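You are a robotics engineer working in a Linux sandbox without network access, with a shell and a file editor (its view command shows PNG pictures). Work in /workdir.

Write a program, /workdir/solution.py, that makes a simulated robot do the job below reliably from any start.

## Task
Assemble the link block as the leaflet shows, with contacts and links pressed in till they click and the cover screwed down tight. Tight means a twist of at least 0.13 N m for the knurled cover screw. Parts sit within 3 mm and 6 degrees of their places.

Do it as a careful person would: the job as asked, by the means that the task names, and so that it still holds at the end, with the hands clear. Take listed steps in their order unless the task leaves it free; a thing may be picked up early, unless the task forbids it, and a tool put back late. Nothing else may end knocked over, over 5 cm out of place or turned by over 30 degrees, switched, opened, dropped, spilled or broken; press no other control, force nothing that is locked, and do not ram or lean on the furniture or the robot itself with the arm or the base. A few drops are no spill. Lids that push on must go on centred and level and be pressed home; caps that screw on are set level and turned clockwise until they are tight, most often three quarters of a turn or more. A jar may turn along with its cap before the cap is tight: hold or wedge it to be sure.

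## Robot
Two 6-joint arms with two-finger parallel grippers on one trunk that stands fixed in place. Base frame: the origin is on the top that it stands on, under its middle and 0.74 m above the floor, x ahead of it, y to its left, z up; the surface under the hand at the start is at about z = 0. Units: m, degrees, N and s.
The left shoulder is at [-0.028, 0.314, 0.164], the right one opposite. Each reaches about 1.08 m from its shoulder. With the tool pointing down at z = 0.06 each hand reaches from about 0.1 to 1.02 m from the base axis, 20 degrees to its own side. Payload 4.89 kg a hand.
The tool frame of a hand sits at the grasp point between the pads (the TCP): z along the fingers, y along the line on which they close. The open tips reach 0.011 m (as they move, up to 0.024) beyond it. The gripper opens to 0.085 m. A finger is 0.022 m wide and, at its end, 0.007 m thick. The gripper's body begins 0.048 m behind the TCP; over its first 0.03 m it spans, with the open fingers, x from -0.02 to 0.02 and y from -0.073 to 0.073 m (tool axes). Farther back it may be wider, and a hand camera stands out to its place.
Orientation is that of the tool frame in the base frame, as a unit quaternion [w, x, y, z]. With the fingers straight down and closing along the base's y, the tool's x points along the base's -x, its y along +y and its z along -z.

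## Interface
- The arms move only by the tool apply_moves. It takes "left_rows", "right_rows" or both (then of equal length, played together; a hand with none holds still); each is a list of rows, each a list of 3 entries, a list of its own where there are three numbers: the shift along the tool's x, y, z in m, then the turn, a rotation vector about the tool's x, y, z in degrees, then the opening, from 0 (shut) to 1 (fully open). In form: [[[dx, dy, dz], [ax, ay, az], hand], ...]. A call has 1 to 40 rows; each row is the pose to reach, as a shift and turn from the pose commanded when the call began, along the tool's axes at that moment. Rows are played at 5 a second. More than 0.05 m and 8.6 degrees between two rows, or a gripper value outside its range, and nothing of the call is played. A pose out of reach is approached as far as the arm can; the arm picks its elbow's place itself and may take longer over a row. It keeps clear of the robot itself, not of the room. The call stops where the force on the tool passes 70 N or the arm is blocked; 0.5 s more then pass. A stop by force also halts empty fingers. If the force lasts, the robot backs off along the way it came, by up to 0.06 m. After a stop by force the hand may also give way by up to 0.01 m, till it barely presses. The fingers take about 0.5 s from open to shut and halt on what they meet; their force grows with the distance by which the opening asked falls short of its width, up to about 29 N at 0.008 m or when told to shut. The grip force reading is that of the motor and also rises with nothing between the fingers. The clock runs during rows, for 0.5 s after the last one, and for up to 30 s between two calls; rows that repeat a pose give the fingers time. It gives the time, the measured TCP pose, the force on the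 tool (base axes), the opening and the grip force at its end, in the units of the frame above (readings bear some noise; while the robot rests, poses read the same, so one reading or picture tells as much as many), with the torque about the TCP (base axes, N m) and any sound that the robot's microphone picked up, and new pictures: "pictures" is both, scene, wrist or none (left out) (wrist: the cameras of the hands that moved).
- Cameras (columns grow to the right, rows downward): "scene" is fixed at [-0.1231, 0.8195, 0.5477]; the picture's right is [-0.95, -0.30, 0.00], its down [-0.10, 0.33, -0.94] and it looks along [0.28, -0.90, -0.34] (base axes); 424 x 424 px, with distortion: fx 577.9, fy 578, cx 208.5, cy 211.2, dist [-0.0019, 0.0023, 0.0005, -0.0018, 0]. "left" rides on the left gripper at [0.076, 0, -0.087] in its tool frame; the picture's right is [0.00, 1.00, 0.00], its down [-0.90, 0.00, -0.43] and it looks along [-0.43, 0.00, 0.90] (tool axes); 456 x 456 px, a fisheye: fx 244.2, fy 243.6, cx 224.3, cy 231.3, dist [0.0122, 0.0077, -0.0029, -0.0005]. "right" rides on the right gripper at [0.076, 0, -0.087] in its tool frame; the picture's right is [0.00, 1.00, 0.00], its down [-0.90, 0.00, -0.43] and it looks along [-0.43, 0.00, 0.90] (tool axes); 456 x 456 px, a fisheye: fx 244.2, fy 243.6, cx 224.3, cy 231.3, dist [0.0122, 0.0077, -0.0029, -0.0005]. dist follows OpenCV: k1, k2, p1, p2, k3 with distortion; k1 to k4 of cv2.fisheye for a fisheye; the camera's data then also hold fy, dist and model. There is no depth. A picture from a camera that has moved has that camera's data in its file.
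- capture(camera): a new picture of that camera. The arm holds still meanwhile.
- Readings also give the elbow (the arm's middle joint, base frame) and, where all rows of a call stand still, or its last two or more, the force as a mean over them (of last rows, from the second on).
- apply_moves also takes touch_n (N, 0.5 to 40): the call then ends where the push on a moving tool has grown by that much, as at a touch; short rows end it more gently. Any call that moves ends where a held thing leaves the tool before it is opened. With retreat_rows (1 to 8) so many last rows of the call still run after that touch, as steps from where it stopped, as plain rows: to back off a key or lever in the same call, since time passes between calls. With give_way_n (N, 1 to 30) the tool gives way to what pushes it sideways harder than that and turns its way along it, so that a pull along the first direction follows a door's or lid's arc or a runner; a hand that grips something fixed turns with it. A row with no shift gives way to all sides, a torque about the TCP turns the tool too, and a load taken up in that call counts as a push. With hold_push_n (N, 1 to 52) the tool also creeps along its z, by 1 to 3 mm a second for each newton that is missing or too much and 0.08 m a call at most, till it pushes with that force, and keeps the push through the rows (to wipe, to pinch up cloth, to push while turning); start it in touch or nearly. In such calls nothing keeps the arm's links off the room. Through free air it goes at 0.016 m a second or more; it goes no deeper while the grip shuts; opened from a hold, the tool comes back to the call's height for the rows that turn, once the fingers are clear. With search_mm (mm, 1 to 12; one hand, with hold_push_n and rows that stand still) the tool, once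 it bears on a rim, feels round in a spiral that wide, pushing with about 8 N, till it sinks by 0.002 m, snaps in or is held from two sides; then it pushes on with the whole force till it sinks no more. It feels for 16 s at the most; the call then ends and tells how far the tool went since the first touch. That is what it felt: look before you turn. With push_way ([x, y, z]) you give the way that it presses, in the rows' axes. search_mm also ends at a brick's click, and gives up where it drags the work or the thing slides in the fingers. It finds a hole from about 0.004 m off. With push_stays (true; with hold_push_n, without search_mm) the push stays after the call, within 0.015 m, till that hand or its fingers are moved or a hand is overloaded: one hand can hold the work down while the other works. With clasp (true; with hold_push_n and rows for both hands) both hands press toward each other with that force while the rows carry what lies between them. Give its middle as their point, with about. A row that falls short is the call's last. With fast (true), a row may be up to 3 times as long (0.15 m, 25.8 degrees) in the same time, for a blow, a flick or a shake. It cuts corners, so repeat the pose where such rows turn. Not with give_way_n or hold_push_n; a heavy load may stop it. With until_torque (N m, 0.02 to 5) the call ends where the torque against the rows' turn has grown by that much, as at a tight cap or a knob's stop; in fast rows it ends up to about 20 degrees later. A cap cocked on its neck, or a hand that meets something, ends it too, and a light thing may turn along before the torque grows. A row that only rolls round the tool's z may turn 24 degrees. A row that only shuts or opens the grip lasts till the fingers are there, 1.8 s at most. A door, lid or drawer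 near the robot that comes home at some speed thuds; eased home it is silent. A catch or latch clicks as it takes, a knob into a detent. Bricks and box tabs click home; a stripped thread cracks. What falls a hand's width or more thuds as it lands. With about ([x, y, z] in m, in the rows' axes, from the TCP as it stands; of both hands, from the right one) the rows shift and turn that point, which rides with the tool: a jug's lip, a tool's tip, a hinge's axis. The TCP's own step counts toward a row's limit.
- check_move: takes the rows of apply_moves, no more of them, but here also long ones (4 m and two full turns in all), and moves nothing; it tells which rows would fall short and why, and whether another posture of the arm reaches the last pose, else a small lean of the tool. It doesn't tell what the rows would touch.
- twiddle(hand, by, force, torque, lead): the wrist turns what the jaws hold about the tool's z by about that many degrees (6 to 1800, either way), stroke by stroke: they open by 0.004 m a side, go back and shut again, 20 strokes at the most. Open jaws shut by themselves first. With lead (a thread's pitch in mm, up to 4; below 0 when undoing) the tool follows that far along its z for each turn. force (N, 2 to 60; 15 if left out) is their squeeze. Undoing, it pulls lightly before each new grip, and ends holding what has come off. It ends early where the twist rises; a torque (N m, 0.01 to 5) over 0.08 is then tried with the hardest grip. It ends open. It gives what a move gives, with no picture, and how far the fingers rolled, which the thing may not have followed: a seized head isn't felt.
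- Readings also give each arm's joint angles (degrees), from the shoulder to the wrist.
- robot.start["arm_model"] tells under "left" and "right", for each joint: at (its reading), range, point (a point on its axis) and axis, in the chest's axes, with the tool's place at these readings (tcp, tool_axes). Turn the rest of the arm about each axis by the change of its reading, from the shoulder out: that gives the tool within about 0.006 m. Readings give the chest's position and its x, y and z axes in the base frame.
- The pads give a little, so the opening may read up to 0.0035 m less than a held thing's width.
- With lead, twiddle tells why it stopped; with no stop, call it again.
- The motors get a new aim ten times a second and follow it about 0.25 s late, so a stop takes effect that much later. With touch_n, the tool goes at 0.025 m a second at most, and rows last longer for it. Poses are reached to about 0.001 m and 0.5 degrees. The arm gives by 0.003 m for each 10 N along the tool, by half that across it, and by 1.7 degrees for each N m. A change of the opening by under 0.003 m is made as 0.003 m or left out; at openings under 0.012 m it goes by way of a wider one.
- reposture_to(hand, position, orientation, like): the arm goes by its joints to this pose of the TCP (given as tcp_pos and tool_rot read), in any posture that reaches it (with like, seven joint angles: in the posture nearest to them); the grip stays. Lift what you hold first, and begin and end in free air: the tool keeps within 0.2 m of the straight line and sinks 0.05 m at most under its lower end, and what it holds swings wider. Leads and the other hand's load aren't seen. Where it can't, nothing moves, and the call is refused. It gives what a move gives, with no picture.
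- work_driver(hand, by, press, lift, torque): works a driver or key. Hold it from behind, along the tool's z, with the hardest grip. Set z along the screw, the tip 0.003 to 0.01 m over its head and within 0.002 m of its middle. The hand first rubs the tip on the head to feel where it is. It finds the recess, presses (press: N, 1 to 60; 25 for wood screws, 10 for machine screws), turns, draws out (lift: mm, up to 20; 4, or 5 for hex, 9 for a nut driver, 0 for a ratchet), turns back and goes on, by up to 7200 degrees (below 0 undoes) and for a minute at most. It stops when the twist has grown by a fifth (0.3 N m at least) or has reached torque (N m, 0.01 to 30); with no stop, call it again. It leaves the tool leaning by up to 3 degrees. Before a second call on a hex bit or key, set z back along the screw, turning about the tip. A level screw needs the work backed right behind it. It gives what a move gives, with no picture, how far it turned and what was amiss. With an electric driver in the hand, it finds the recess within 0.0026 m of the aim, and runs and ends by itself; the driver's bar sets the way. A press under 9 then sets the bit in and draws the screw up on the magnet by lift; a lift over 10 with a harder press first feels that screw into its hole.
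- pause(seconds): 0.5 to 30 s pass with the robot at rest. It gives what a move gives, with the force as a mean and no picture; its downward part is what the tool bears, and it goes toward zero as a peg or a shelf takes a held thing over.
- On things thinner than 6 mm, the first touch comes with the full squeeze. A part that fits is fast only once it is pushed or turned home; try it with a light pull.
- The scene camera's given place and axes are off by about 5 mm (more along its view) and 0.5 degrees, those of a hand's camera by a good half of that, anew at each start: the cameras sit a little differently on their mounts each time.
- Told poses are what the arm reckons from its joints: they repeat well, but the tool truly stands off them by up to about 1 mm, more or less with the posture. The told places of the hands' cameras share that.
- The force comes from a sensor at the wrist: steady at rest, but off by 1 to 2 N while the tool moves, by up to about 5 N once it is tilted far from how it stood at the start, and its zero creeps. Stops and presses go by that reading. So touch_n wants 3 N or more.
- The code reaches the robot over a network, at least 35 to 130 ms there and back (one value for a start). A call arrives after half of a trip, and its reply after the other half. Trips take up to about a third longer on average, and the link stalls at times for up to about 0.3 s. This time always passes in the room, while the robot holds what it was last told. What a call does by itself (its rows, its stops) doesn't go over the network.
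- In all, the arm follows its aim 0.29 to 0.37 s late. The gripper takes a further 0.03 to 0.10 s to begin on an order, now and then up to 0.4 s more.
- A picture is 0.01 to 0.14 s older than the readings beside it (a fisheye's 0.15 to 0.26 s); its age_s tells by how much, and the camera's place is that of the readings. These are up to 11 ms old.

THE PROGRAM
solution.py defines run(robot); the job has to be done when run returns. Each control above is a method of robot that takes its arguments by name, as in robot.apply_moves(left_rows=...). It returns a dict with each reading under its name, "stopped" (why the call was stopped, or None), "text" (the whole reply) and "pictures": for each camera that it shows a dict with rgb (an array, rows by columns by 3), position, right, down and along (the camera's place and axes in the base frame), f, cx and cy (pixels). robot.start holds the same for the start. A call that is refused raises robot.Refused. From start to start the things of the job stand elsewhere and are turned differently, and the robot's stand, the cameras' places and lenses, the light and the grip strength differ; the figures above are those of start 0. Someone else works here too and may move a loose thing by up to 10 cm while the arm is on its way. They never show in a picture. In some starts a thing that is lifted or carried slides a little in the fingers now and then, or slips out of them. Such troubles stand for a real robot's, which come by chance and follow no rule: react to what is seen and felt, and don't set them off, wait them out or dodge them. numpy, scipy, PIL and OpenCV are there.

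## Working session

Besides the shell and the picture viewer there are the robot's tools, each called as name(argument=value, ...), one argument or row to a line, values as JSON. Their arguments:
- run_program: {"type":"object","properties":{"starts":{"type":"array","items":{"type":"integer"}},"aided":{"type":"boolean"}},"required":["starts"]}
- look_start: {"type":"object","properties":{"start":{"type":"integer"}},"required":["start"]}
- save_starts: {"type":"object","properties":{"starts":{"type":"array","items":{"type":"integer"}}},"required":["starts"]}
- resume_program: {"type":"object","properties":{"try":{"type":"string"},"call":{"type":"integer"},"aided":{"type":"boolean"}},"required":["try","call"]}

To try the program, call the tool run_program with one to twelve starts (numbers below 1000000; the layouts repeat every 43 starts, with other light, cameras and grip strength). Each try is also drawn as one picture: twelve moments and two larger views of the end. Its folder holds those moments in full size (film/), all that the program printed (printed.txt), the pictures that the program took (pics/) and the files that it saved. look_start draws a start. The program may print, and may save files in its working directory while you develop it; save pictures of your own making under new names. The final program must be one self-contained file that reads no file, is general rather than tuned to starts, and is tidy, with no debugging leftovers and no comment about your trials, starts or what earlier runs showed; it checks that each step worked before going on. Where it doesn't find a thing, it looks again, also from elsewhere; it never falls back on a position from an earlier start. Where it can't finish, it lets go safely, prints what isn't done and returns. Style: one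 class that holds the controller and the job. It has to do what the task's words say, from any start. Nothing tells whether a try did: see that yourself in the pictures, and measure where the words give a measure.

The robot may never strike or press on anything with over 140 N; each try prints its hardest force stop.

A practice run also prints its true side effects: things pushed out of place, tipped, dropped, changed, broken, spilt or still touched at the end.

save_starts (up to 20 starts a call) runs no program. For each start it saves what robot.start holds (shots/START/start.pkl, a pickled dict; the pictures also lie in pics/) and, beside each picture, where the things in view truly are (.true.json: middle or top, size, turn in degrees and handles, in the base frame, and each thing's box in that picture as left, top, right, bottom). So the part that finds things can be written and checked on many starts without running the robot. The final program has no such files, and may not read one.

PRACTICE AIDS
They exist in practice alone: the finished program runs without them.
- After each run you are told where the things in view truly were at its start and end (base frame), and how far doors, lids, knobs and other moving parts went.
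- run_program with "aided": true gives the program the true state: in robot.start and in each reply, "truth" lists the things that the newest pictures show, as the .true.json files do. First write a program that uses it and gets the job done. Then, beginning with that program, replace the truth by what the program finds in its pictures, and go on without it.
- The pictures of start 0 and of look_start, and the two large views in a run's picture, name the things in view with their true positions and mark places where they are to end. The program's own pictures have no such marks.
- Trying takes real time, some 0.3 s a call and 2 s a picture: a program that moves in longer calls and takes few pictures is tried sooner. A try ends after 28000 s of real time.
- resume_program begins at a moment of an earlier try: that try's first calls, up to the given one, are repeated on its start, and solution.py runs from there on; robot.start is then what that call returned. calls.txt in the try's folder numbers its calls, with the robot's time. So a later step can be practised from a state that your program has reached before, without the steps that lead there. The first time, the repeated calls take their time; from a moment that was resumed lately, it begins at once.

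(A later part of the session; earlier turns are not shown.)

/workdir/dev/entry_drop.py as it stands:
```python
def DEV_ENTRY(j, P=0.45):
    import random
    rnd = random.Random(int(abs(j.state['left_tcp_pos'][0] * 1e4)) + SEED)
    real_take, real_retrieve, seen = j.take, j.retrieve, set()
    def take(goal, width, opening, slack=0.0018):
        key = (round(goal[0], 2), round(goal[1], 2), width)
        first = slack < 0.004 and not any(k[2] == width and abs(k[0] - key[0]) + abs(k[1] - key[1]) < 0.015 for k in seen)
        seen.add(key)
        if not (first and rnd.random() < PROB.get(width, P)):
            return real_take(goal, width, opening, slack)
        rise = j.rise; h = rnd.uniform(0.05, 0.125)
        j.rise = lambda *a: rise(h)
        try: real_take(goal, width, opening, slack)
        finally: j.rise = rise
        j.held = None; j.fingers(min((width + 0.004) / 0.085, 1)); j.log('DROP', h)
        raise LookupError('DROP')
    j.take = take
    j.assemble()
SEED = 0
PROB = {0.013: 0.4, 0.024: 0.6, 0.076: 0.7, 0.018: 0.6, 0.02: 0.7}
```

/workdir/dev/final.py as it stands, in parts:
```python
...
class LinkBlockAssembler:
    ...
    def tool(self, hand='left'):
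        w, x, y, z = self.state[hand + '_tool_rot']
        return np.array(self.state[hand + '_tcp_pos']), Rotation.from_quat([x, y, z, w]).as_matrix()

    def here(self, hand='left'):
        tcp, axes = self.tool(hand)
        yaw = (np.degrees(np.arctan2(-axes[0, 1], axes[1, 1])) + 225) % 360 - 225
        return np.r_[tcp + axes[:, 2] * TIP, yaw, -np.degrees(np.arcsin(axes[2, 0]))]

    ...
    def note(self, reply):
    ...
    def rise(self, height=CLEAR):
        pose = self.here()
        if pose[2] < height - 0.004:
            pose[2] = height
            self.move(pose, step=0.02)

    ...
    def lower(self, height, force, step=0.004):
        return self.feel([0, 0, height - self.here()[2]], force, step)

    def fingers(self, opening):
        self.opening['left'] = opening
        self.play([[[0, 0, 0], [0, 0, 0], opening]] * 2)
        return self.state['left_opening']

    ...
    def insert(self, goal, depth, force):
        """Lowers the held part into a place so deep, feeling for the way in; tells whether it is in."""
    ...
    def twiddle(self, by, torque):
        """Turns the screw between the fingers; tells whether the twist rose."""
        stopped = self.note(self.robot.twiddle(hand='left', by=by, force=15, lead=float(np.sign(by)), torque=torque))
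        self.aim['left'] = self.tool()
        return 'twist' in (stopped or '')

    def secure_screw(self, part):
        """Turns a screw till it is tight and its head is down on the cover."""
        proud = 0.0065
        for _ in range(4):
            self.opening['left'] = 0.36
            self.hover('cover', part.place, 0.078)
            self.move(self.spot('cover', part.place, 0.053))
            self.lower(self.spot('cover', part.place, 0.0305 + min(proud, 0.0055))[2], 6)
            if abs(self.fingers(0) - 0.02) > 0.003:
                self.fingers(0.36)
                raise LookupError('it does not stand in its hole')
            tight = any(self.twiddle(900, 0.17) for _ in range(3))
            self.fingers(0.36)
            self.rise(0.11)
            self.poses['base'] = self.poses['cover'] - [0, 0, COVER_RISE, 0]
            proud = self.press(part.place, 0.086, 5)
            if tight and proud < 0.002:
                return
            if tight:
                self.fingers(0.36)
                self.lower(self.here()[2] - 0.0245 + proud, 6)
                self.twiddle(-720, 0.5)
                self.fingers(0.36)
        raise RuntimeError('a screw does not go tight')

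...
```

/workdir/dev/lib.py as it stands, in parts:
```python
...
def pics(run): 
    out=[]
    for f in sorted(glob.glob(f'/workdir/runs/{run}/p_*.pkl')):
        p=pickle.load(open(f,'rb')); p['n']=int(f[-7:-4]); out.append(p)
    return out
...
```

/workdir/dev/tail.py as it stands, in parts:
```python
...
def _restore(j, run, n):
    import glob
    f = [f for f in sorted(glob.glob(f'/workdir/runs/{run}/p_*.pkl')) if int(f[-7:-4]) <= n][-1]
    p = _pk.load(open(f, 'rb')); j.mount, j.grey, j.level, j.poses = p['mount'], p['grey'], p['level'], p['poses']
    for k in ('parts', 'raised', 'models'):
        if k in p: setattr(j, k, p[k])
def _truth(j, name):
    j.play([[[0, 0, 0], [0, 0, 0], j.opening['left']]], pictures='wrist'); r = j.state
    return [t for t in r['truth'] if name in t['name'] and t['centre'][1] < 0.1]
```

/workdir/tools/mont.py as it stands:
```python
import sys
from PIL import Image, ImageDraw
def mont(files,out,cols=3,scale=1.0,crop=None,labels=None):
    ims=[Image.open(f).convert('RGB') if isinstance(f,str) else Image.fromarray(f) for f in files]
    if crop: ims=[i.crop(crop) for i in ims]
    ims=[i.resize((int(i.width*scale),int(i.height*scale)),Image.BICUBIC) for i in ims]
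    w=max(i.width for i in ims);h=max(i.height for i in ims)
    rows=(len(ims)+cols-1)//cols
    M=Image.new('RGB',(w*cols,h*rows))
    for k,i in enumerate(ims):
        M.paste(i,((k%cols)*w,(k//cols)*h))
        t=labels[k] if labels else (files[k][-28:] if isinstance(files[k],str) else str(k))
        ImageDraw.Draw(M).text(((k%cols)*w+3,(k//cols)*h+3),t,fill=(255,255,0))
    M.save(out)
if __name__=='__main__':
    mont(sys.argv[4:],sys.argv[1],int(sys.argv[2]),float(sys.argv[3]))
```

View /workdir/runs/039_start31/film.png

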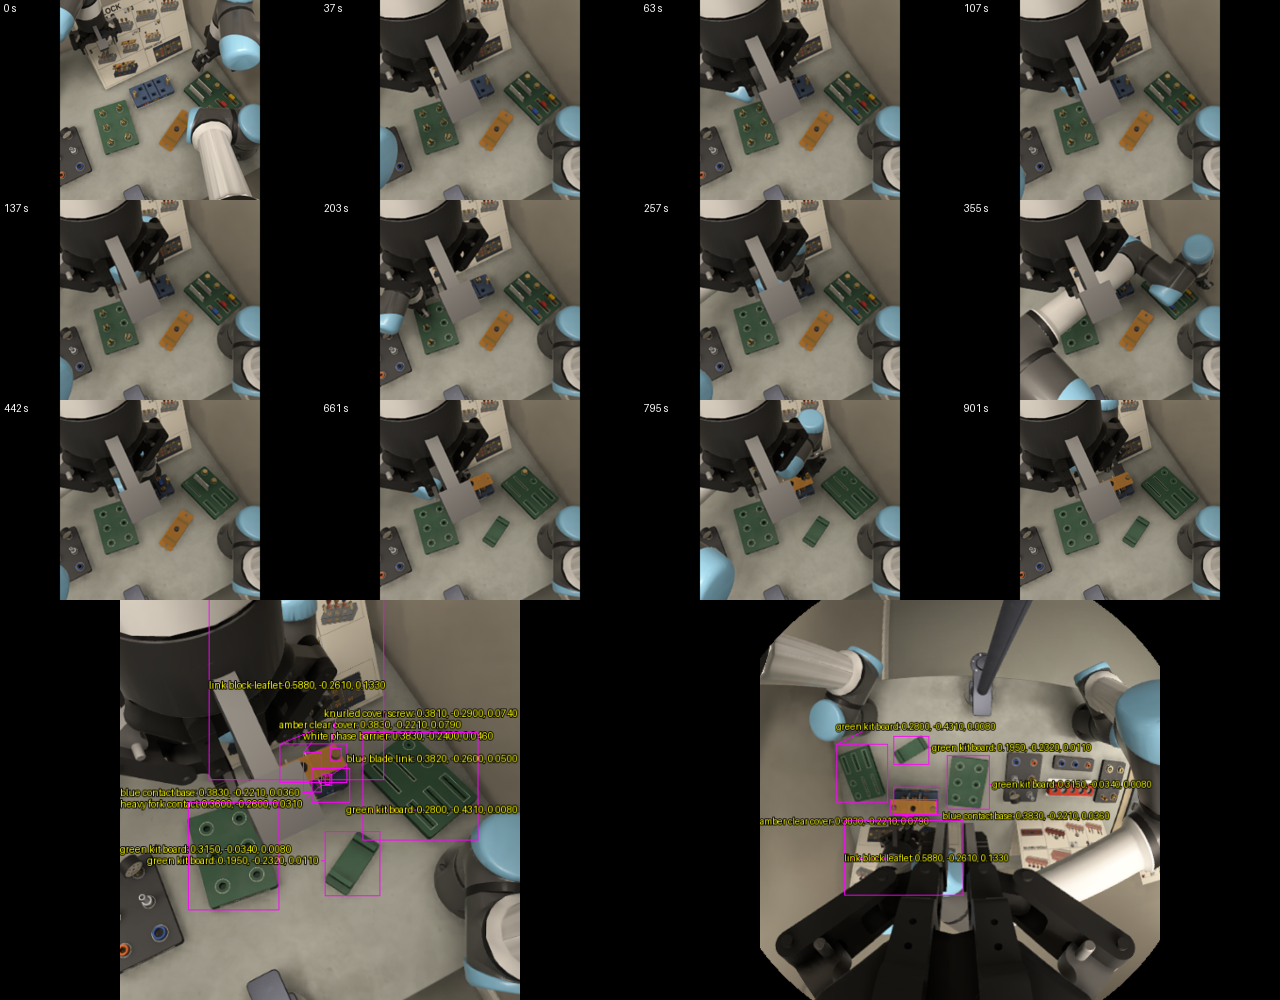

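```bash
cd /workdir; python3 - <<'E'
import sys; sys.path.insert(0,'/workdir/dev')
from lib import *
P=pics('039_start28'); p=P[-1]
for t in p['r']['truth']:
    if 'screw' in t['name']: print(t)
E
grep -h twiddle runs/039*/log.txt | grep -o "fingers rolled.*" | grep stopped | sort | uniq -c; grep -l -i "twiddle" runs/0[01]*/log.txt runs/02*/log.txt 2>/dev/null | head; sed -n '/#296 /,/#309 /p' runs/039_start28/log.txt | cut -c1-200
```

```text
{'name': 'knurled cover screw', 'centre': [0.389, -0.151, 0.074], 'size': [0.02, 0.02, 0.023], 'yaw': 5.0, 'tilt': 0, 'foot_top_z': [0.063, 0.086]}
{'name': 'knurled cover screw', 'centre': [0.346, -0.285, 0.08], 'size': [0.02, 0.02, 0.023], 'yaw': 44.0, 'tilt': 0, 'foot_top_z': [0.069, 0.092]}
      1 fingers rolled: 322.0', 'strokes: 4', 'stopped: the twist at the wrist rose to the torque asked for']
      1 fingers rolled: 324.0', 'strokes: 4', 'stopped: the twist at the wrist rose to the torque asked for']
      2 fingers rolled: 325.0', 'strokes: 4', 'stopped: the twist at the wrist rose to the torque asked for']
      1 fingers rolled: 326.0', 'strokes: 4', 'stopped: the twist at the wrist rose to the torque asked for']
      1 fingers rolled: 335.0', 'strokes: 4', 'stopped: the twist at the wrist rose to the torque asked for']
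      1 fingers rolled: 337.0', 'strokes: 5', 'stopped: the twist at the wrist rose to the torque asked for']
      1 fingers rolled: 338.0', 'strokes: 4', 'stopped: the twist at the wrist rose to the torque asked for']
      1 fingers rolled: 361.0', 'strokes: 5', 'stopped: the twist at the wrist rose to the torque asked for']
      2 fingers rolled: 371.0', 'strokes: 5', 'stopped: the twist at the wrist rose to the torque asked for']
      1 fingers rolled: 382.0', 'strokes: 5', 'stopped: the twist at the wrist rose to the torque asked for']
      1 fingers rolled: 386.0', 'strokes: 5', 'stopped: the twist at the wrist rose to the torque asked for']
      1 fingers rolled: 392.0', 'strokes: 5', 'stopped: the twist at the wrist rose to the torque asked for']
      1 fingers rolled: 436.0', 'strokes: 5', 'stopped: the twist at the wrist rose to the torque asked for']
      1 fingers rolled: 436.0', 'strokes: 6', 'stopped: the twist at the wrist rose to the torque asked for']
#296 t538.2 feel<lower<secure_screw [ 391.2 -151.1   82. ] F [-0.3 -0.3  1.3] o 0.0325 0. {'touch_n': 6} 
#297 t539.5 fingers<secure_screw<fit_parts [ 390.7 -152.3   82.7] F [-1.4 -3.6  1.3] o 0.0199 43.6  
#298 t590.6 twiddle<<genexpr><secure_screw [ 388.4 -152.4   80.1] F [-0.7  0.9  0.3] o 0.029 0.2 {'hand': 'left', 'by': 900, 'force': 15, 'lead': 1.0, 'torque': 0.17} ['fingers rolled: 900.0', 'stroke
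#299 t650.3 twiddle<<genexpr><secure_screw [ 388.8 -151.6   77.4] F [0.  0.5 0.7] o 0.029 0.1 {'hand': 'left', 'by': 900, 'force': 15, 'lead': 1.0, 'torque': 0.17} ['fingers rolled: 900.0', 'strokes: 
#300 t692.2 twiddle<<genexpr><secure_screw [ 388.7 -151.3   76.2] F [-0.3  0.2  0.6] o 0.029 0.1 {'hand': 'left', 'by': 900, 'force': 15, 'lead': 1.0, 'torque': 0.17} ['fingers rolled: 361.0', 'stroke
#301 t693.3 fingers<secure_screw<fit_parts [ 388.7 -151.3   76.2] F [-0.2  0.3  0.4] o 0.029 0.  
#302 t694.6 move<rise<secure_screw [ 388.6 -151.4  110.1] F [-0.9  0.   0.1] o 0.029 0.1  
#303 t697.3 move<press<secure_screw [ 390.5 -150.7  101.1] F [-0.4  0.9  0.9] o 0. 31.4  
#304 t700.1 feel<lower<press [ 390.6 -151.2   85.3] F [-0.9  0.8  1.8] o 0. 31.3 {'touch_n': 5} ["stopped in row 11 (left hand): TOUCH"]
   >> press 0.0004 0.
#305 t701.4 move<press<secure_screw [ 390.4 -150.7  101.1] F [-0.4  0.9 -0.2] o 0. 31.5  
#306 t702.7 move<pick<bring_screw [ 390.1 -150.6  124.9] F [-0.8  1.  -0.1] o 0.0318 0.2  
#307 check every row is in reach
#308 t705.3 move<travel<hover [ 347.2 -490.1  124. ] F [-1.2  1.7  0.3] o 0.0318 0.  
#309 t707.0 move<travel<hover [ 348.1 -489.5   68.9] F [-1.5  0.9  0.8] o 0.0318 0.2  
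```

```bash
cd /workdir; cat > dev/entry_t.py <<'E'
def DEV_ENTRY(j):
    _restore(j, '039_start28', 300)
    j.opening['left'] = 0.36
    def show(tag):
        j.fingers(0.36); z = j.here()[2]; j.rise(0.11)
        print(tag, [(t['name'][:6], t['yaw'], t['centre']) for t in _truth(j, 'screw') if t['centre'][2] > 0.05] , [t['yaw'] for t in _truth(j, 'base')])
        j.lower(z, 6)
    show('start')
    for q in (0.10, 0.13, 0.15, 0.17, 0.2, 0.24, 0.3):
        j.note(j.robot.twiddle(hand='left', by=90, force=15, lead=1.0, torque=q)); j.aim['left'] = j.tool()
        print(q, [l for l in j.state['text'].split('\n') if l.startswith(('fingers', 'stopped', 'heard', 'strokes'))])
        show(q)
E
cat dev/final.py dev/tail.py dev/entry_t.py > solution.py
```

```text
(no output)
```

resume_program(
  try="039_start28",
  call=300,
  aided=true,
)

```text
start 28: the program ran to its end; ended at 826 s after 47 calls; force stops 0; side effects: none; picture: runs/040_start28/film.png
truly, at the start (base frame, m): blue contact base middle [0.367, -0.219, 0.036], turned -108.0 degrees; white phase barrier middle [0.306, -0.397, 0.027], turned -101.0 degrees; white phase barrier middle [0.298, -0.438, 0.027], turned -101.0 degrees; amber clear cover middle [0.181, -0.241, 0.032], turned -76.0 degrees; heavy fork contact middle [0.223, 0.038, 0.024], turned -54.0 degrees; heavy fork contact middle [0.222, -0.028, 0.024], turned -112.0 degrees; heavy fork contact middle [0.283, 0.037, 0.024], turned -80.0 degrees; heavy fork contact middle [0.282, -0.029, 0.024], turned -63.0 degrees; heavy fork contact middle [0.343, 0.036, 0.024], turned -69.0 degrees; heavy fork contact middle [0.342, -0.03, 0.024], turned -49.0 degrees; red blade link middle [0.197, -0.422, 0.023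], turned -101.0 degrees; yellow blade link middle [0.188, -0.467, 0.023], turned -101.0 degrees; blue blade link middle [0.206, -0.376, 0.023], turned -101.0 degrees; knurled cover screw middle [0.263, -0.48, 0.018], turned 28.0 degrees; knurled cover screw middle [0.316, -0.49, 0.018], turned 49.0 degrees; link block leaflet middle [0.562, -0.174, 0.133], turned -88.0 degrees
truly, at the end (base frame, m): blue contact base middle [0.368, -0.217, 0.036], turned -108.0 degrees; white phase barrier middle [0.374, -0.198, 0.046], turned -108.0 degrees; white phase barrier middle [0.361, -0.236, 0.046], turned -108.0 degrees; amber clear cover middle [0.368, -0.217, 0.079], turned -108.0 degrees; heavy fork contact middle [0.334, -0.249, 0.031], turned -108.0 degrees; heavy fork contact middle [0.347, -0.211, 0.031], turned -108.0 degrees; heavy fork contact middle [0.359, -0.173, 0.031], turned -108.0 degrees; red blade link middle [0.38, -0.179, 0.05], turned -108.0 degrees; yellow blade link middle [0.368, -0.217, 0.05], turned -108.0 degrees; blue blade link middle [0.355, -0.255, 0.05], turned -108.0 degrees; knurled cover screw middle [0.389, -0.151, 0.074], turned -4.0 degrees; knurled cover screw middle [0.346, -0.491, 0.018], turned 49.0 degrees; link block leaflet middle [0.562, -0.174, 0.133], turned -88.0 degrees; green kit board middle [0.284, 0.005, 0.008], turned -91.0 degrees; green kit board middle [0.181, -0.241, 0.011], turned -76.0 degrees; black pressure gauge middle [0.354, 0.137, 0.041], turned -68.0 degrees
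start [('knurle', 5.0, [0.389, -0.151, 0.074])] [-108.0]
0.1 ['fingers rolled: 0.0', 'strokes: 2', 'stopped: the twist at the wrist rose to the torque asked for']
0.1 [('knurle', 5.0, [0.389, -0.151, 0.074])] [-108.0]
0.13 ['fingers rolled: 0.0', 'strokes: 2', 'stopped: the twist at the wrist rose to the torque asked for']
0.13 [('knurle', 5.0, [0.389, -0.151, 0.074])] [-108.0]
0.15 ['fingers rolled: 0.0', 'strokes: 2', 'stopped: the twist at the wrist rose to the torque asked for']
0.15 [('knurle', 4.0, [0.389, -0.151, 0.074])] [-108.0]
0.17 ['fingers rolled: 0.0', 'strokes: 2', 'stopped: the twist at the wrist rose to the torque asked for']
0.17 [('knurle', 4.0, [0.389, -0.151, 0.074])] [-108.0]
0.2 ['fingers rolled: 0.0', 'strokes: 2', 'stopped: the twist at the wrist rose to the torque asked for']
0.2 [('knurle', 2.0, [0.389, -0.151, 0.074])] [-108.0]
0.24 ['fingers rolled: 0.0', 'strokes: 2', 'stopped: the twist at the wrist rose to the torque asked for']
0.24 [('knurle', -2.0, [0.389, -0.151, 0.074])] [-108.0]
0.3 ['fingers rolled: 0.0', 'strokes: 2', 'stopped: the twist at the wrist rose to the torque asked for']
0.3 [('knurle', -4.0, [0.389, -0.151, 0.074])] [-108.0]
```

```bash
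cd /workdir; sed -i 's/self.twiddle(900, 0.17)/self.twiddle(900, 0.19)/' dev/final.py; sed -i 's/^SEED = 0/SEED = 1/; s/^PROB = .*/PROB = {0.013: 0.25, 0.024: 0.5, 0.076: 0.5, 0.018: 0.3, 0.02: 0.7}/' dev/entry_drop.py; cat dev/final.py dev/tail.py dev/entry_drop.py > solution.py
```

```text
(no output)
```

run_program(
  starts=[36,37,38,39,44,46,47,48],
  aided=true,
)

```text
start 36: the program ran to its end; ended at 1386 s after 824 calls; force stops 0; side effects: none; picture: runs/041_start36/film.png
truly, at the start (base frame, m): blue contact base middle [0.371, -0.228, 0.036], turned -111.0 degrees; white phase barrier middle [0.312, -0.368, 0.027], turned -88.0 degrees; white phase barrier middle [0.313, -0.41, 0.027], turned -88.0 degrees; amber clear cover middle [0.231, -0.235, 0.032], turned -94.0 degrees; heavy fork contact middle [0.139, -0.006, 0.024], turned -50.0 degrees; heavy fork contact middle [0.143, -0.072, 0.024], turned -108.0 degrees; heavy fork contact middle [0.199, -0.003, 0.024], turned -76.0 degrees; heavy fork contact middle [0.203, -0.069, 0.024], turned -59.0 degrees; heavy fork contact middle [0.259, 0.001, 0.024], turned -65.0 degrees; heavy fork contact middle [0.263, -0.065, 0.024], turned -45.0 degrees; red blade link middle [0.212, -0.418, 0.023], turned -88.0 degrees; yellow blade link middle [0.213, -0.464, 0.023], turned -88.0 degrees; blue blade link middle [0.21, -0.372, 0.023], turned -88.0 degrees; knurled cover screw middle [0.289, -0.459, 0.018], turned 42.0 degrees; knurled cover screw middle [0.343, -0.457, 0.018], turned 63.0 degrees; green kit board middle [0.265, -0.416, 0.008], turned -88.0 degrees
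truly, at the end (base frame, m): blue contact base middle [0.368, -0.227, 0.036], turned -111.0 degrees; white phase barrier middle [0.375, -0.208, 0.046], turned -111.0 degrees; white phase barrier middle [0.361, -0.245, 0.046], turned -111.0 degrees; amber clear cover middle [0.368, -0.227, 0.078], turned -111.0 degrees; heavy fork contact middle [0.333, -0.256, 0.031], turned -111.0 degrees; heavy fork contact middle [0.347, -0.219, 0.031], turned -111.0 degrees; heavy fork contact middle [0.361, -0.182, 0.031], turned -111.0 degrees; red blade link middle [0.382, -0.189, 0.05], turned -111.0 degrees; yellow blade link middle [0.368, -0.227, 0.05], turned -111.0 degrees; blue blade link middle [0.354, -0.264, 0.05], turned -111.0 degrees; knurled cover screw middle [0.393, -0.161, 0.074], turned -140.0 degrees; knurled cover screw middle [0.343, -0.292, 0.074], turned -37.0 degrees; link block leaflet middle [0.57, -0.222, 0.133], turned -85.0 degrees; green kit board middle [0.231, -0.235, 0.011], turned -94.0 degrees; green kit board middle [0.199, -0.036, 0.008], turned -87.0 degrees; green kit board middle [0.271, -0.415, 0.008], turned -88.0 degrees
A contact needs another go: DROP.
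A contact needs another go: DROP.
A link needs another go: DROP.
A link needs another go: DROP.
The cover needs another go: DROP.
A screw needs another go: DROP.
The link block is assembled.

start 37: the program ran to its end; ended at 1488 s after 671 calls; force stops 0; side effects: none; picture: runs/041_start37/film.png
truly, at the start (base frame, m): blue contact base middle [0.349, -0.24, 0.036], turned -98.0 degrees; white phase barrier middle [0.3, -0.394, 0.027], turned -99.0 degrees; white phase barrier middle [0.293, -0.435, 0.027], turned -99.0 degrees; amber clear cover middle [0.183, -0.213, 0.032], turned -79.0 degrees; heavy fork contact middle [0.224, 0.045, 0.024], turned -73.0 degrees; heavy fork contact middle [0.201, -0.017, 0.024], turned -131.0 degrees; heavy fork contact middle [0.281, 0.025, 0.024], turned -100.0 degrees; heavy fork contact middle [0.258, -0.037, 0.024], turned -82.0 degrees; heavy fork contact middle [0.337, 0.004, 0.024], turned -89.0 degrees; heavy fork contact middle [0.314, -0.058, 0.024], turned -69.0 degrees; red blade link middle [0.192, -0.424, 0.023], turned -99.0 degrees; yellow blade link middle [0.185, -0.469, 0.023], turned -99.0 degrees; blue blade link middle [0.199, -0.378, 0.023], turned -99.0 degrees; knurled cover screw middle [0.261, -0.479, 0.018], turned 31.0 degrees; knurled cover screw middle [0.314, -0.487, 0.018], turned 52.0 degrees; green kit board middle [0.245, -0.432, 0.008], turned -99.0 degrees
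truly, at the end (base frame, m): blue contact base middle [0.347, -0.24, 0.036], turned -100.0 degrees; white phase barrier middle [0.351, -0.22, 0.046], turned -100.0 degrees; white phase barrier middle [0.344, -0.26, 0.046], turned -100.0 degrees; amber clear cover middle [0.347, -0.24, 0.079], turned -100.0 degrees; heavy fork contact middle [0.319, -0.276, 0.031], turned -100.0 degrees; heavy fork contact middle [0.326, -0.237, 0.031], turned -99.0 degrees; heavy fork contact middle [0.332, -0.197, 0.031], turned -100.0 degrees; red blade link middle [0.354, -0.201, 0.05], turned -100.0 degrees; yellow blade link middle [0.347, -0.24, 0.05], turned -99.0 degrees; blue blade link middle [0.341, -0.28, 0.05], turned -100.0 degrees; knurled cover screw middle [0.359, -0.171, 0.074], turned 14.0 degrees; knurled cover screw middle [0.336, -0.309, 0.074], turned 13.0 degrees; link block leaflet middle [0.581, -0.266, 0.133], turned -81.0 degrees; green kit board middle [0.183, -0.213, 0.011], turned -79.0 degrees; green kit board middle [0.271, -0.006, 0.008], turned -110.0 degrees; green kit board middle [0.286, -0.44, 0.008], turned -100.0 degrees
A contact needs another go: DROP.
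A contact needs another go: DROP.
A contact needs another go: DROP.
A link needs another go: DROP.
A link needs another go: DROP.
A link needs another go: the fingers missed it.
A link needs another go: the fingers missed it.
A link needs another go: DROP.
A barrier needs another go: DROP.
A screw needs another go: DROP.
A screw needs another go: DROP.
The link block is assembled.

start 38: the program ran to its end; ended at 608 s after 371 calls; force stops 0; side effects: none; picture: runs/041_start38/film.png
truly, at the start (base frame, m): blue contact base middle [0.376, -0.233, 0.036], turned -99.0 degrees; white phase barrier middle [0.323, -0.399, 0.027], turned -92.0 degrees; white phase barrier middle [0.322, -0.441, 0.027], turned -92.0 degrees; amber clear cover middle [0.217, -0.244, 0.032], turned -101.0 degrees; heavy fork contact middle [0.256, 0.032, 0.024], turned -66.0 degrees; heavy fork contact middle [0.241, -0.033, 0.024], turned -125.0 degrees; heavy fork contact middle [0.315, 0.018, 0.024], turned -93.0 degrees; heavy fork contact middle [0.3, -0.046, 0.024], turned -76.0 degrees; heavy fork contact middle [0.373, 0.004, 0.024], turned -82.0 degrees; heavy fork contact middle [0.358, -0.06, 0.024], turned -62.0 degrees; red blade link middle [0.22, -0.442, 0.023], turned -92.0 degrees; yellow blade link middle [0.218, -0.488, 0.023], turned -92.0 degrees; blue blade link middle [0.221, -0.396, 0.023], turned -92.0 degrees; knurled cover screw middle [0.294, -0.488, 0.018], turned 38.0 degrees; knurled cover screw middle [0.348, -0.49, 0.018], turned 59.0 degrees; green kit board middle [0.274, -0.443, 0.008], turned -92.0 degrees
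truly, at the end (base frame, m): blue contact base middle [0.375, -0.233, 0.036], turned -99.0 degrees; white phase barrier middle [0.323, -0.399, 0.027], turned -92.0 degrees; white phase barrier middle [0.322, -0.441, 0.027], turned -92.0 degrees; amber clear cover middle [0.217, -0.244, 0.032], turned -101.0 degrees; heavy fork contact middle [0.347, -0.269, 0.031], turned -100.0 degrees; heavy fork contact middle [0.391, -0.276, 0.031], turned -99.0 degrees; heavy fork contact middle [0.354, -0.229, 0.031], turned -99.0 degrees; heavy fork contact middle [0.397, -0.236, 0.031], turned -100.0 degrees; heavy fork contact middle [0.36, -0.19, 0.031], turned -100.0 degrees; heavy fork contact middle [0.404, -0.197, 0.031], turned -99.0 degrees; red blade link middle [0.224, -0.464, 0.023], turned -83.0 degrees; yellow blade link middle [0.218, -0.489, 0.023], turned -92.0 degrees; blue blade link middle [0.221, -0.396, 0.023], turned -92.0 degrees; knurled cover screw middle [0.294, -0.488, 0.018], turned 38.0 degrees; knurled cover screw middle [0.348, -0.49, 0.018], turned 59.0 degrees; link block leaflet middle [0.598, -0.174, 0.133], turned -93.0 degrees
A contact needs another go: DROP.
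A contact needs another go: it slipped out of the fingers.
A link needs another go: it slipped out of the fingers.
Stopped, because a link could not be stood in a slot again. Not done: links, barriers, cover, cover screws.

start 39: the program ran to its end; ended at 1543 s after 659 calls; force stops 0; side effects: none; picture: runs/041_start39/film.png
truly, at the start (base frame, m): blue contact base middle [0.322, -0.229, 0.036], turned -83.0 degrees; white phase barrier middle [0.296, -0.401, 0.027], turned -91.0 degrees; white phase barrier middle [0.295, -0.443, 0.027], turned -91.0 degrees; amber clear cover middle [0.2, -0.218, 0.032], turned -108.0 degrees; heavy fork contact middle [0.206, 0.015, 0.024], turned -49.0 degrees; heavy fork contact middle [0.211, -0.051, 0.024], turned -107.0 degrees; heavy fork contact middle [0.266, 0.019, 0.024], turned -76.0 degrees; heavy fork contact middle [0.271, -0.046, 0.024], turned -58.0 degrees; heavy fork contact middle [0.326, 0.024, 0.024], turned -64.0 degrees; heavy fork contact middle [0.33, -0.042, 0.024], turned -44.0 degrees; red blade link middle [0.193, -0.445, 0.023], turned -91.0 degrees; yellow blade link middle [0.192, -0.491, 0.023], turned -91.0 degrees; blue blade link middle [0.194, -0.399, 0.023], turned -91.0 degrees; knurled cover screw middle [0.268, -0.49, 0.018], turned 39.0 degrees; knurled cover screw middle [0.322, -0.491, 0.018], turned 60.0 degrees; green kit board middle [0.247, -0.446, 0.008], turned -91.0 degrees
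truly, at the end (base frame, m): blue contact base middle [0.318, -0.226, 0.036], turned -84.0 degrees; white phase barrier middle [0.316, -0.207, 0.046], turned -84.0 degrees; white phase barrier middle [0.32, -0.246, 0.046], turned -84.0 degrees; amber clear cover middle [0.318, -0.226, 0.079], turned -84.0 degrees; heavy fork contact middle [0.301, -0.269, 0.031], turned -84.0 degrees; heavy fork contact middle [0.296, -0.229, 0.031], turned -84.0 degrees; heavy fork contact middle [0.292, -0.189, 0.031], turned -84.0 degrees; red blade link middle [0.314, -0.187, 0.05], turned -84.0 degrees; yellow blade link middle [0.318, -0.226, 0.05], turned -84.0 degrees; blue blade link middle [0.322, -0.266, 0.05], turned -84.0 degrees; knurled cover screw middle [0.311, -0.157, 0.074], turned -58.0 degrees; knurled cover screw middle [0.326, -0.296, 0.074], turned 42.0 degrees; green kit board middle [0.2, -0.218, 0.011], turned -108.0 degrees; link block leaflet middle [0.605, -0.249, 0.133], turned -86.0 degrees; green kit board middle [0.268, -0.015, 0.008], turned -85.0 degrees; green kit board middle [0.279, -0.453, 0.008], turned -93.0 degrees
A contact needs another go: it slipped out of the fingers.
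A link needs another go: DROP.
A link needs another go: DROP.
A barrier needs another go: DROP.
A barrier needs another go: DROP.
A screw needs another go: DROP.
A screw needs another go: DROP.
The link block is assembled.

start 44: the program ran to its end; ended at 338 s after 176 calls; force stops 0; side effects: none; picture: runs/041_start44/film.png
truly, at the start (base frame, m): blue contact base middle [0.344, -0.241, 0.036], turned -96.0 degrees; white phase barrier middle [0.281, -0.377, 0.027], turned -82.0 degrees; white phase barrier middle [0.287, -0.418, 0.027], turned -82.0 degrees; amber clear cover middle [0.208, -0.236, 0.032], turned -75.0 degrees; heavy fork contact middle [0.284, 0.025, 0.024], turned -81.0 degrees; heavy fork contact middle [0.252, -0.033, 0.024], turned -140.0 degrees; heavy fork contact middle [0.336, -0.003, 0.024], turned -108.0 degrees; heavy fork contact middle [0.305, -0.062, 0.024], turned -90.0 degrees; heavy fork contact middle [0.389, -0.032, 0.024], turned -97.0 degrees; heavy fork contact middle [0.358, -0.09, 0.024], turned -77.0 degrees; red blade link middle [0.187, -0.436, 0.023], turned -82.0 degrees; yellow blade link middle [0.193, -0.482, 0.023], turned -82.0 degrees; blue blade link middle [0.18, -0.391, 0.023], turned -82.0 degrees; knurled cover screw middle [0.268, -0.47, 0.018], turned 48.0 degrees; knurled cover screw middle [0.321, -0.462, 0.018], turned 68.0 degrees; green kit board middle [0.24, -0.429, 0.008], turned -82.0 degrees
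truly, at the end (base frame, m): blue contact base middle [0.343, -0.241, 0.036], turned -96.0 degrees; white phase barrier middle [0.281, -0.377, 0.027], turned -82.0 degrees; white phase barrier middle [0.287, -0.418, 0.027], turned -82.0 degrees; amber clear cover middle [0.208, -0.236, 0.032], turned -75.0 degrees; heavy fork contact middle [0.213, -0.005, 0.008], turned -154.0 degrees; heavy fork contact middle [0.365, -0.243, 0.031], turned -96.0 degrees; heavy fork contact middle [0.369, -0.203, 0.031], turned -96.0 degrees; red blade link middle [0.187, -0.436, 0.023], turned -82.0 degrees; yellow blade link middle [0.193, -0.482, 0.023], turned -82.0 degrees; blue blade link middle [0.18, -0.391, 0.023], turned -82.0 degrees; green kit board middle [0.208, -0.236, 0.011], turned -75.0 degrees; green kit board middle [0.326, -0.034, 0.008], turned -118.0 degrees; link block leaflet middle [0.586, -0.313, 0.133], turned -90.0 degrees; green kit board middle [0.24, -0.429, 0.008], turned -82.0 degrees; black pressure gauge middle [0.354, 0.137, 0.041], turned -68.0 degrees; blue release collet middle [0.23, 0.137, 0.016], turned -136.0 degrees
A contact needs another go: DROP.
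A contact needs another go: DROP.
A contact needs another go: DROP.
Stopped, because a contact lies where the hand cannot take it. Not done: contacts, links, barriers, cover, cover screws.

start 46: the program ran to its end; ended at 1023 s after 387 calls; force stops 0; side effects: none; picture: runs/041_start46/film.png
truly, at the start (base frame, m): blue contact base middle [0.338, -0.234, 0.036], turned -93.0 degrees; white phase barrier middle [0.372, -0.4, 0.027], turned -98.0 degrees; white phase barrier middle [0.366, -0.441, 0.027], turned -98.0 degrees; amber clear cover middle [0.207, -0.256, 0.032], turned -107.0 degrees; heavy fork contact middle [0.237, 0.016, 0.024], turned -37.0 degrees; heavy fork contact middle [0.254, -0.048, 0.024], turned -96.0 degrees; heavy fork contact middle [0.294, 0.032, 0.024], turned -64.0 degrees; heavy fork contact middle [0.312, -0.032, 0.024], turned -47.0 degrees; heavy fork contact middle [0.352, 0.048, 0.024], turned -53.0 degrees; heavy fork contact middle [0.37, -0.015, 0.024], turned -33.0 degrees; red blade link middle [0.265, -0.431, 0.023], turned -98.0 degrees; yellow blade link middle [0.258, -0.477, 0.023], turned -98.0 degrees; blue blade link middle [0.271, -0.386, 0.023], turned -98.0 degrees; knurled cover screw middle [0.334, -0.485, 0.018], turned 32.0 degrees; knurled cover screw middle [0.388, -0.493, 0.018], turned 53.0 degrees; black pressure gauge middle [0.354, 0.137, 0.041], turned -68.0 degrees
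truly, at the end (base frame, m): blue contact base middle [0.338, -0.233, 0.036], turned -93.0 degrees; white phase barrier middle [0.338, -0.213, 0.046], turned -93.0 degrees; white phase barrier middle [0.337, -0.253, 0.046], turned -92.0 degrees; amber clear cover middle [0.338, -0.233, 0.079], turned -93.0 degrees; heavy fork contact middle [0.314, -0.272, 0.031], turned -93.0 degrees; heavy fork contact middle [0.316, -0.232, 0.031], turned -92.0 degrees; heavy fork contact middle [0.318, -0.192, 0.031], turned -93.0 degrees; heavy fork contact middle [0.362, -0.194, 0.031], turned -92.0 degrees; red blade link middle [0.34, -0.193, 0.05], turned -93.0 degrees; yellow blade link middle [0.338, -0.233, 0.05], turned -93.0 degrees; blue blade link middle [0.336, -0.273, 0.05], turned -93.0 degrees; knurled cover screw middle [0.341, -0.163, 0.074], turned 24.0 degrees; knurled cover screw middle [0.335, -0.303, 0.074], turned -11.0 degrees; link block leaflet middle [0.577, -0.176, 0.133], turned -90.0 degrees; green kit board middle [0.207, -0.256, 0.011], turned -107.0 degrees; green kit board middle [0.305, 0.002, 0.008], turned -74.0 degrees
A contact needs another go: DROP.
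A contact needs another go: DROP.
A barrier needs another go: DROP.
The cover needs another go: DROP.
The link block is assembled.

start 47: the program ran to its end; ended at 816 s after 450 calls; force stops 1, the hardest at 70 N; side effects: none; picture: runs/041_start47/film.png
truly, at the start (base frame, m): blue contact base middle [0.373, -0.252, 0.036], turned -87.0 degrees; white phase barrier middle [0.348, -0.395, 0.027], turned -92.0 degrees; white phase barrier middle [0.347, -0.437, 0.027], turned -92.0 degrees; amber clear cover middle [0.24, -0.222, 0.032], turned -82.0 degrees; heavy fork contact middle [0.223, 0.033, 0.024], turned -77.0 degrees; heavy fork contact middle [0.196, -0.028, 0.024], turned -135.0 degrees; heavy fork contact middle [0.278, 0.008, 0.024], turned -104.0 degrees; heavy fork contact middle [0.251, -0.052, 0.024], turned -86.0 degrees; heavy fork contact middle [0.333, -0.016, 0.024], turned -93.0 degrees; heavy fork contact middle [0.306, -0.077, 0.024], turned -73.0 degrees; red blade link middle [0.245, -0.438, 0.023], turned -92.0 degrees; yellow blade link middle [0.243, -0.484, 0.023], turned -92.0 degrees; blue blade link middle [0.246, -0.392, 0.023], turned -92.0 degrees; knurled cover screw middle [0.319, -0.484, 0.018], turned 38.0 degrees; knurled cover screw middle [0.373, -0.486, 0.018], turned 59.0 degrees; link block leaflet middle [0.584, -0.187, 0.133], turned -93.0 degrees
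truly, at the end (base frame, m): blue contact base middle [0.374, -0.252, 0.036], turned -88.0 degrees; white phase barrier middle [0.373, -0.231, 0.046], turned -88.0 degrees; white phase barrier middle [0.374, -0.272, 0.046], turned -88.0 degrees; amber clear cover middle [0.374, -0.252, 0.079], turned -88.0 degrees; heavy fork contact middle [0.35, -0.213, 0.031], turned -87.0 degrees; heavy fork contact middle [0.394, -0.211, 0.031], turned -88.0 degrees; red blade link middle [0.372, -0.212, 0.05], turned -88.0 degrees; knurled cover screw middle [0.254, -0.523, 0.01], turned 135.0 degrees; knurled cover screw middle [0.38, -0.487, 0.018], turned 58.0 degrees; link block leaflet middle [0.584, -0.187, 0.133], turned -93.0 degrees; green kit board middle [0.24, -0.222, 0.011], turned -82.0 degrees; green kit board middle [0.268, -0.021, 0.008], turned -114.0 degrees; green kit board middle [0.306, -0.44, 0.008], turned -93.0 degrees; black pressure gauge middle [0.354, 0.137, 0.041], turned -68.0 degrees; push-in hose tail middle [0.292, 0.137, 0.03], turned 177.0 degrees; blue release collet middle [0.23, 0.137, 0.016], turned -136.0 degrees
A contact needs another go: DROP.
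A link needs another go: it slipped out of the fingers.
A link needs another go: DROP.
A barrier needs another go: DROP.
A screw needs another go: DROP.
Stopped, because the left arm was stopped: stopped in row 9 (left hand): the force on the tool passed its limit at 70 N (the readings are from after the stop); the commanded pose is now the measured one. Not done: cover screws.

start 48: the program ran to its end; ended at 695 s after 400 calls; force stops 0; side effects: none; picture: runs/041_start48/film.png
truly, at the start (base frame, m): blue contact base middle [0.34, -0.24, 0.036], turned -81.0 degrees; white phase barrier middle [0.306, -0.397, 0.027], turned -87.0 degrees; white phase barrier middle [0.308, -0.439, 0.027], turned -87.0 degrees; amber clear cover middle [0.193, -0.255, 0.032], turned -104.0 degrees; heavy fork contact middle [0.214, -0.011, 0.024], turned -33.0 degrees; heavy fork contact middle [0.237, -0.073, 0.024], turned -91.0 degrees; heavy fork contact middle [0.27, 0.009, 0.024], turned -60.0 degrees; heavy fork contact middle [0.293, -0.053, 0.024], turned -42.0 degrees; heavy fork contact middle [0.327, 0.03, 0.024], turned -48.0 degrees; heavy fork contact middle [0.349, -0.032, 0.024], turned -28.0 degrees; red blade link middle [0.206, -0.448, 0.023], turned -87.0 degrees; yellow blade link middle [0.208, -0.494, 0.023], turned -87.0 degrees; blue blade link middle [0.204, -0.402, 0.023], turned -87.0 degrees; knurled cover screw middle [0.284, -0.488, 0.018], turned 42.0 degrees; knurled cover screw middle [0.338, -0.486, 0.018], turned 63.0 degrees; green kit board middle [0.26, -0.445, 0.008], turned -87.0 degrees
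truly, at the end (base frame, m): blue contact base middle [0.339, -0.24, 0.036], turned -81.0 degrees; amber clear cover middle [0.339, -0.24, 0.079], turned -81.0 degrees; knurled cover screw middle [0.393, -0.471, 0.008], turned 85.0 degrees; knurled cover screw middle [0.349, -0.485, 0.018], turned 63.0 degrees; link block leaflet middle [0.551, -0.263, 0.133], turned -96.0 degrees; green kit board middle [0.193, -0.255, 0.011], turned -104.0 degrees; green kit board middle [0.279, -0.023, 0.008], turned -70.0 degrees; green kit board middle [0.272, -0.445, 0.008], turned -88.0 degrees; black pressure gauge middle [0.354, 0.137, 0.041], turned -68.0 degrees; push-in hose tail middle [0.292, 0.137, 0.03], turned 177.0 degrees; blue release collet middle [0.23, 0.137, 0.016], turned -136.0 degrees; black kit board middle [0.292, 0.17, 0.008], turned -90.0 degrees
A link needs another go: DROP.
A link needs another go: DROP.
A barrier needs another go: DROP.
A screw needs another go: DROP.
Stopped, because a screw lies where the hand cannot take it. Not done: cover screws.
```

```bash
cd /workdir; python3 dev/rec.py 041_start38 041_start44 | cut -c1-220; python3 dev/rec.py 041_start47 | tail -8 | cut -c1-300;  python3 dev/rec.py 041_start48 | tail -4 | cut -c1-250; python3 dev/rec.py 041_start37 | sed -n '8,24p' | cut -c1-200
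```

```text
== 041_start38
  #23 DROP 0.0916
    #34 locate contact at [358. -60.  24.] err [-0.  2. -0.] tilt 0/0 az 14 0.82
    ! #98 t190.8 feel<take<take [372.2   4.9  46.7] F [-0.2 -0.4  0.2] o 0. 32.9  ['stopped in row 7 (left hand): the held thing left the tool
    #109 locate contact at [373.   4.  24.] err [-0.  2. -1.] tilt 1/0 az 32 0.78
    ! #180 t339.4 move<rise<take [ 218.3 -439.9  124.4] F [ 1.4 -0.5  0.6] o 0. 32.8  ['stopped in row 6 (left hand): the held thing left the tool
    #193 locate link at [ 225. -463.   23.] err [-2.  1. -0.] tilt 88/90 az -72 0.85
    #200 plan [ 221. -457.   12.  -72.   10.] -> [ 347.  -38.   12. -193.    8.] w,skew,merit,up 0.064 0. 0.9889 0. checks 6
    ! #204 t373.8 feel<lower<take [ 220.9 -457.6   21.1] F [0.3 0.  1.3] o 0.0748 0.  ["left hand out of reach, approached as far as the arm can: row 34 (row 34: the arm would meet the robot's body; short by 0.005 m and 
    #220 locate link at [ 224. -464.   23.] err [-1.  2. -0.] tilt 89/90 az -74 0.82
    #227 plan [ 220. -453.   12.  -74.   10.] -> [ 350.  -39.   12. -193.    9.] w,skew,merit,up 0.064 0. 0.9918 0. checks 6
    ! #231 t410.7 feel<lower<take [ 220.1 -454.1   23.7] F [ 0.5 -0.5  0.9] o 0.0739 0.1  ["left hand out of reach, approached as far as the arm can: row 34 (row 34: the arm would meet the robot's body; short by 0.007 m 
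    #247 locate link at [ 225. -464.   23.] err [-2.  2. -0.] tilt 89/90 az -74 0.84
    #256 plan [ 221. -457.   12.  -74.   10.] -> [ 346.  -38.   12. -193.    9.] w,skew,merit,up 0.064 0. 0.9892 0. checks 8
    ! #260 t446.9 feel<lower<take [ 221.3 -457.3   22.6] F [0.3 0.1 0.7] o 0.0745 0.  ["left hand out of reach, approached as far as the arm can: row 34 (row 34: the arm would meet the robot's body; short by 0.006 m and 
    #276 locate link at [ 224. -463.   23.] err [-1.  2. -1.] tilt 89/80 az -74 0.87
    #282 plan [ 221. -456.   12.  -74.   10.] -> [ 346.  -38.   13. -193.    9.] w,skew,merit,up 0.064 0. 0.972 0. checks 5
    ! #286 t482.8 feel<lower<take [ 221.4 -456.3   23.4] F [0.6 0.  0.9] o 0.0739 0.1  ["left hand out of reach, approached as far as the arm can: row 33 (row 33: the arm would meet the robot's body; short by 0.003 m and
    #302 locate link at [ 225. -464.   23.] err [-2.  2. -0.] tilt 89/90 az -76 0.81
    #308 plan [ 222. -458.   13.  -76.   15.] -> [ 346.  -38.   13. -193.   14.] w,skew,merit,up 0.064 0. 0.976 0. checks 5
    ! #312 t518.5 feel<lower<take [ 221.4 -458.1   25.5] F [ 0.9 -0.5  1. ] o 0.0745 0.  ["left hand out of reach, approached as far as the arm can: row 33 (row 33: the arm would meet the robot's body; short by 0.005 m a
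    #328 locate link at [ 224. -464.   23.] err [-1.  2. -0.] tilt 90/90 az -76 0.82
    #335 plan [ 223. -463.   14.  104.  -20.] -> [341. -37.  14. -13. -20.] w,skew,merit,up 0.064 0. 0.9785 0. checks 6
    ! #339 t557.3 feel<lower<take [ 223.6 -463.7   27.6] F [ 1.3 -0.3  0.8] o 0.0739 0.1  ["left hand out of reach, approached as far as the arm can: row 33 (row 33: the arm would meet the robot's body; short by 0.006 m 
    #356 locate link at [ 225. -464.   23.] err [-2.  1. -0.] tilt 89/90 az -77 0.81
    #362 plan [ 223. -462.   13.  -77.   15.] -> [ 342.  -37.   13. -193.   14.] w,skew,merit,up 0.064 0. 0.9855 0. checks 5
    ! #366 t597.7 feel<lower<take [ 222.9 -462.2   24.7] F [ 0.2 -0.4  1.4] o 0.0748 0.  ["left hand out of reach, approached as far as the arm can: row 33 (row 33: the arm would meet the robot's body; short by 0.004 m a
== 041_start44
  #63 DROP 0.0746
    #74 locate contact at [253. -34.  24.] err [ 1. -1. -0.] tilt 0/0 az -131 0.82
  #123 DROP 0.0833
    #134 locate contact at [340.  -5.  24.] err [ 2. -1. -0.] tilt 1/0 az 83 0.75
  #163 DROP 0.1143
    #174 locate contact at [213.  -5.   8.] err [ 2. -1. -0.] tilt 89/90 az 24 1.11
    #382 locate screw at [ 309. -489.   26.] err [1. 1. 0.] tilt 92/90 az -31 1.73
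    #387 plan [ 313. -493.   23. -121.   40.] -> [295. -49.  21.  67.  -5.] w,skew,merit,up 0.0235 0. 0.6863 0. checks 4
    #414 locate screw at [296. -48.  26.] err [ 2.  1. -1.] tilt 89/90 az 158 1.45
    #417 plan [ 296.  -46.   23. -202.  -40.] -> [ 326. -486.   24. -122.   45.] w,skew,merit,up 0.02 0. 0.8456 1. checks 2
    ! #429 t787.9 move<insert<transfer [ 325.7 -486.3   60.9] F [ 0.7  0.9 -0.3] o 0. 30.1  ['stopped in row 6 (left hand): the held thing left the tool
    #442 locate screw at [ 254. -523.   10.] err [ 1. -1. -1.] tilt 89/90 az -136 1.02
    #447 plan [ 251. -532.    5.  -91.   20.] -> [ 290.  -46.   21. -203.   19.] w,skew,merit,up 0.02 45. 0.1946 0. checks 4
    ! #449 t813.0 move<transfer<retrieve [ 251.1 -526.8  149. ] F [-0.7  6.  -0.9] o 0.0336 0.  ['stopped in row 9 (left hand): the force on the tool passed its limit at 70 N (the readings are from after the stop)
    #327 locate barrier at [ 321. -439.   27.] err [-1.  1.  1.] tilt 3/0 az -88 0.58
    ! #387 t672.0 fingers<take<pick [ 294.6 -488.5  119.5] F [ 0.8 -0.4 -0.3] o 0.0237 0.  ['heard: thud']
  #387 DROP 0.1195
    #398 locate screw at [ 393. -471.    8.] err [-1. -0.  0.] tilt 61/60 az -120 1.13
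    #178 plan [ 127.   45.    8. -121.  -40.] -> [ 261.  -37.   27. -140.   45.] w,skew,merit,up 0.013 0. 0.9164 1. checks 6
       insert [-2. -1. -2.] search 1.
    #204 locate contact at [260. -37.  24.] err [3. 2. 0.] tilt 0/0 az 19 0.68
  #251 DROP 0.0659
    #265 locate link at [ 227. -423.   23.] err [1. 1. 1.] tilt 1/0 az 64 0.69
  #294 DROP 0.0698
    #308 locate link at [ 223. -470.   27.] err [2. 2. 0.] tilt 4/8 az 152 0.53
    #329 locate link at [ 224. -470.   27.] err [1. 2. 0.] tilt 3/8 az 147 0.53
    #350 locate link at [ 224. -470.   27.] err [1. 1. 0.] tilt 3/8 az 157 0.53
    #353 plan [ 224. -470.   30.   81.  -25.] -> [ 229. -425.   26.   81.  -24.] w,skew,merit,up 0.024 0. 0.9157 1. checks 2
       insert [-2.  0.  2.] search 1.
    #383 locate link at [ 227. -423.   23.] err [2. 5. 8.] tilt 18/5 az 80 0.68
    #388 plan [ 228. -420.   32.   81.  -20.] -> [ 229. -426.   24.   81.   -2.] w,skew,merit,up 0.024 0. 0.9777 1. checks 4
       insert [ 2. -6.  8.] search 0.
    #421 locate link at [ 231. -431.   23.] err [1. 2. 2.] tilt 0/0 az 85 0.74
  #450 DROP 0.07
    #463 locate link at [ 239. -386.   23.] err [1. 2. 1.] tilt 1/0 az 113 0.61
```

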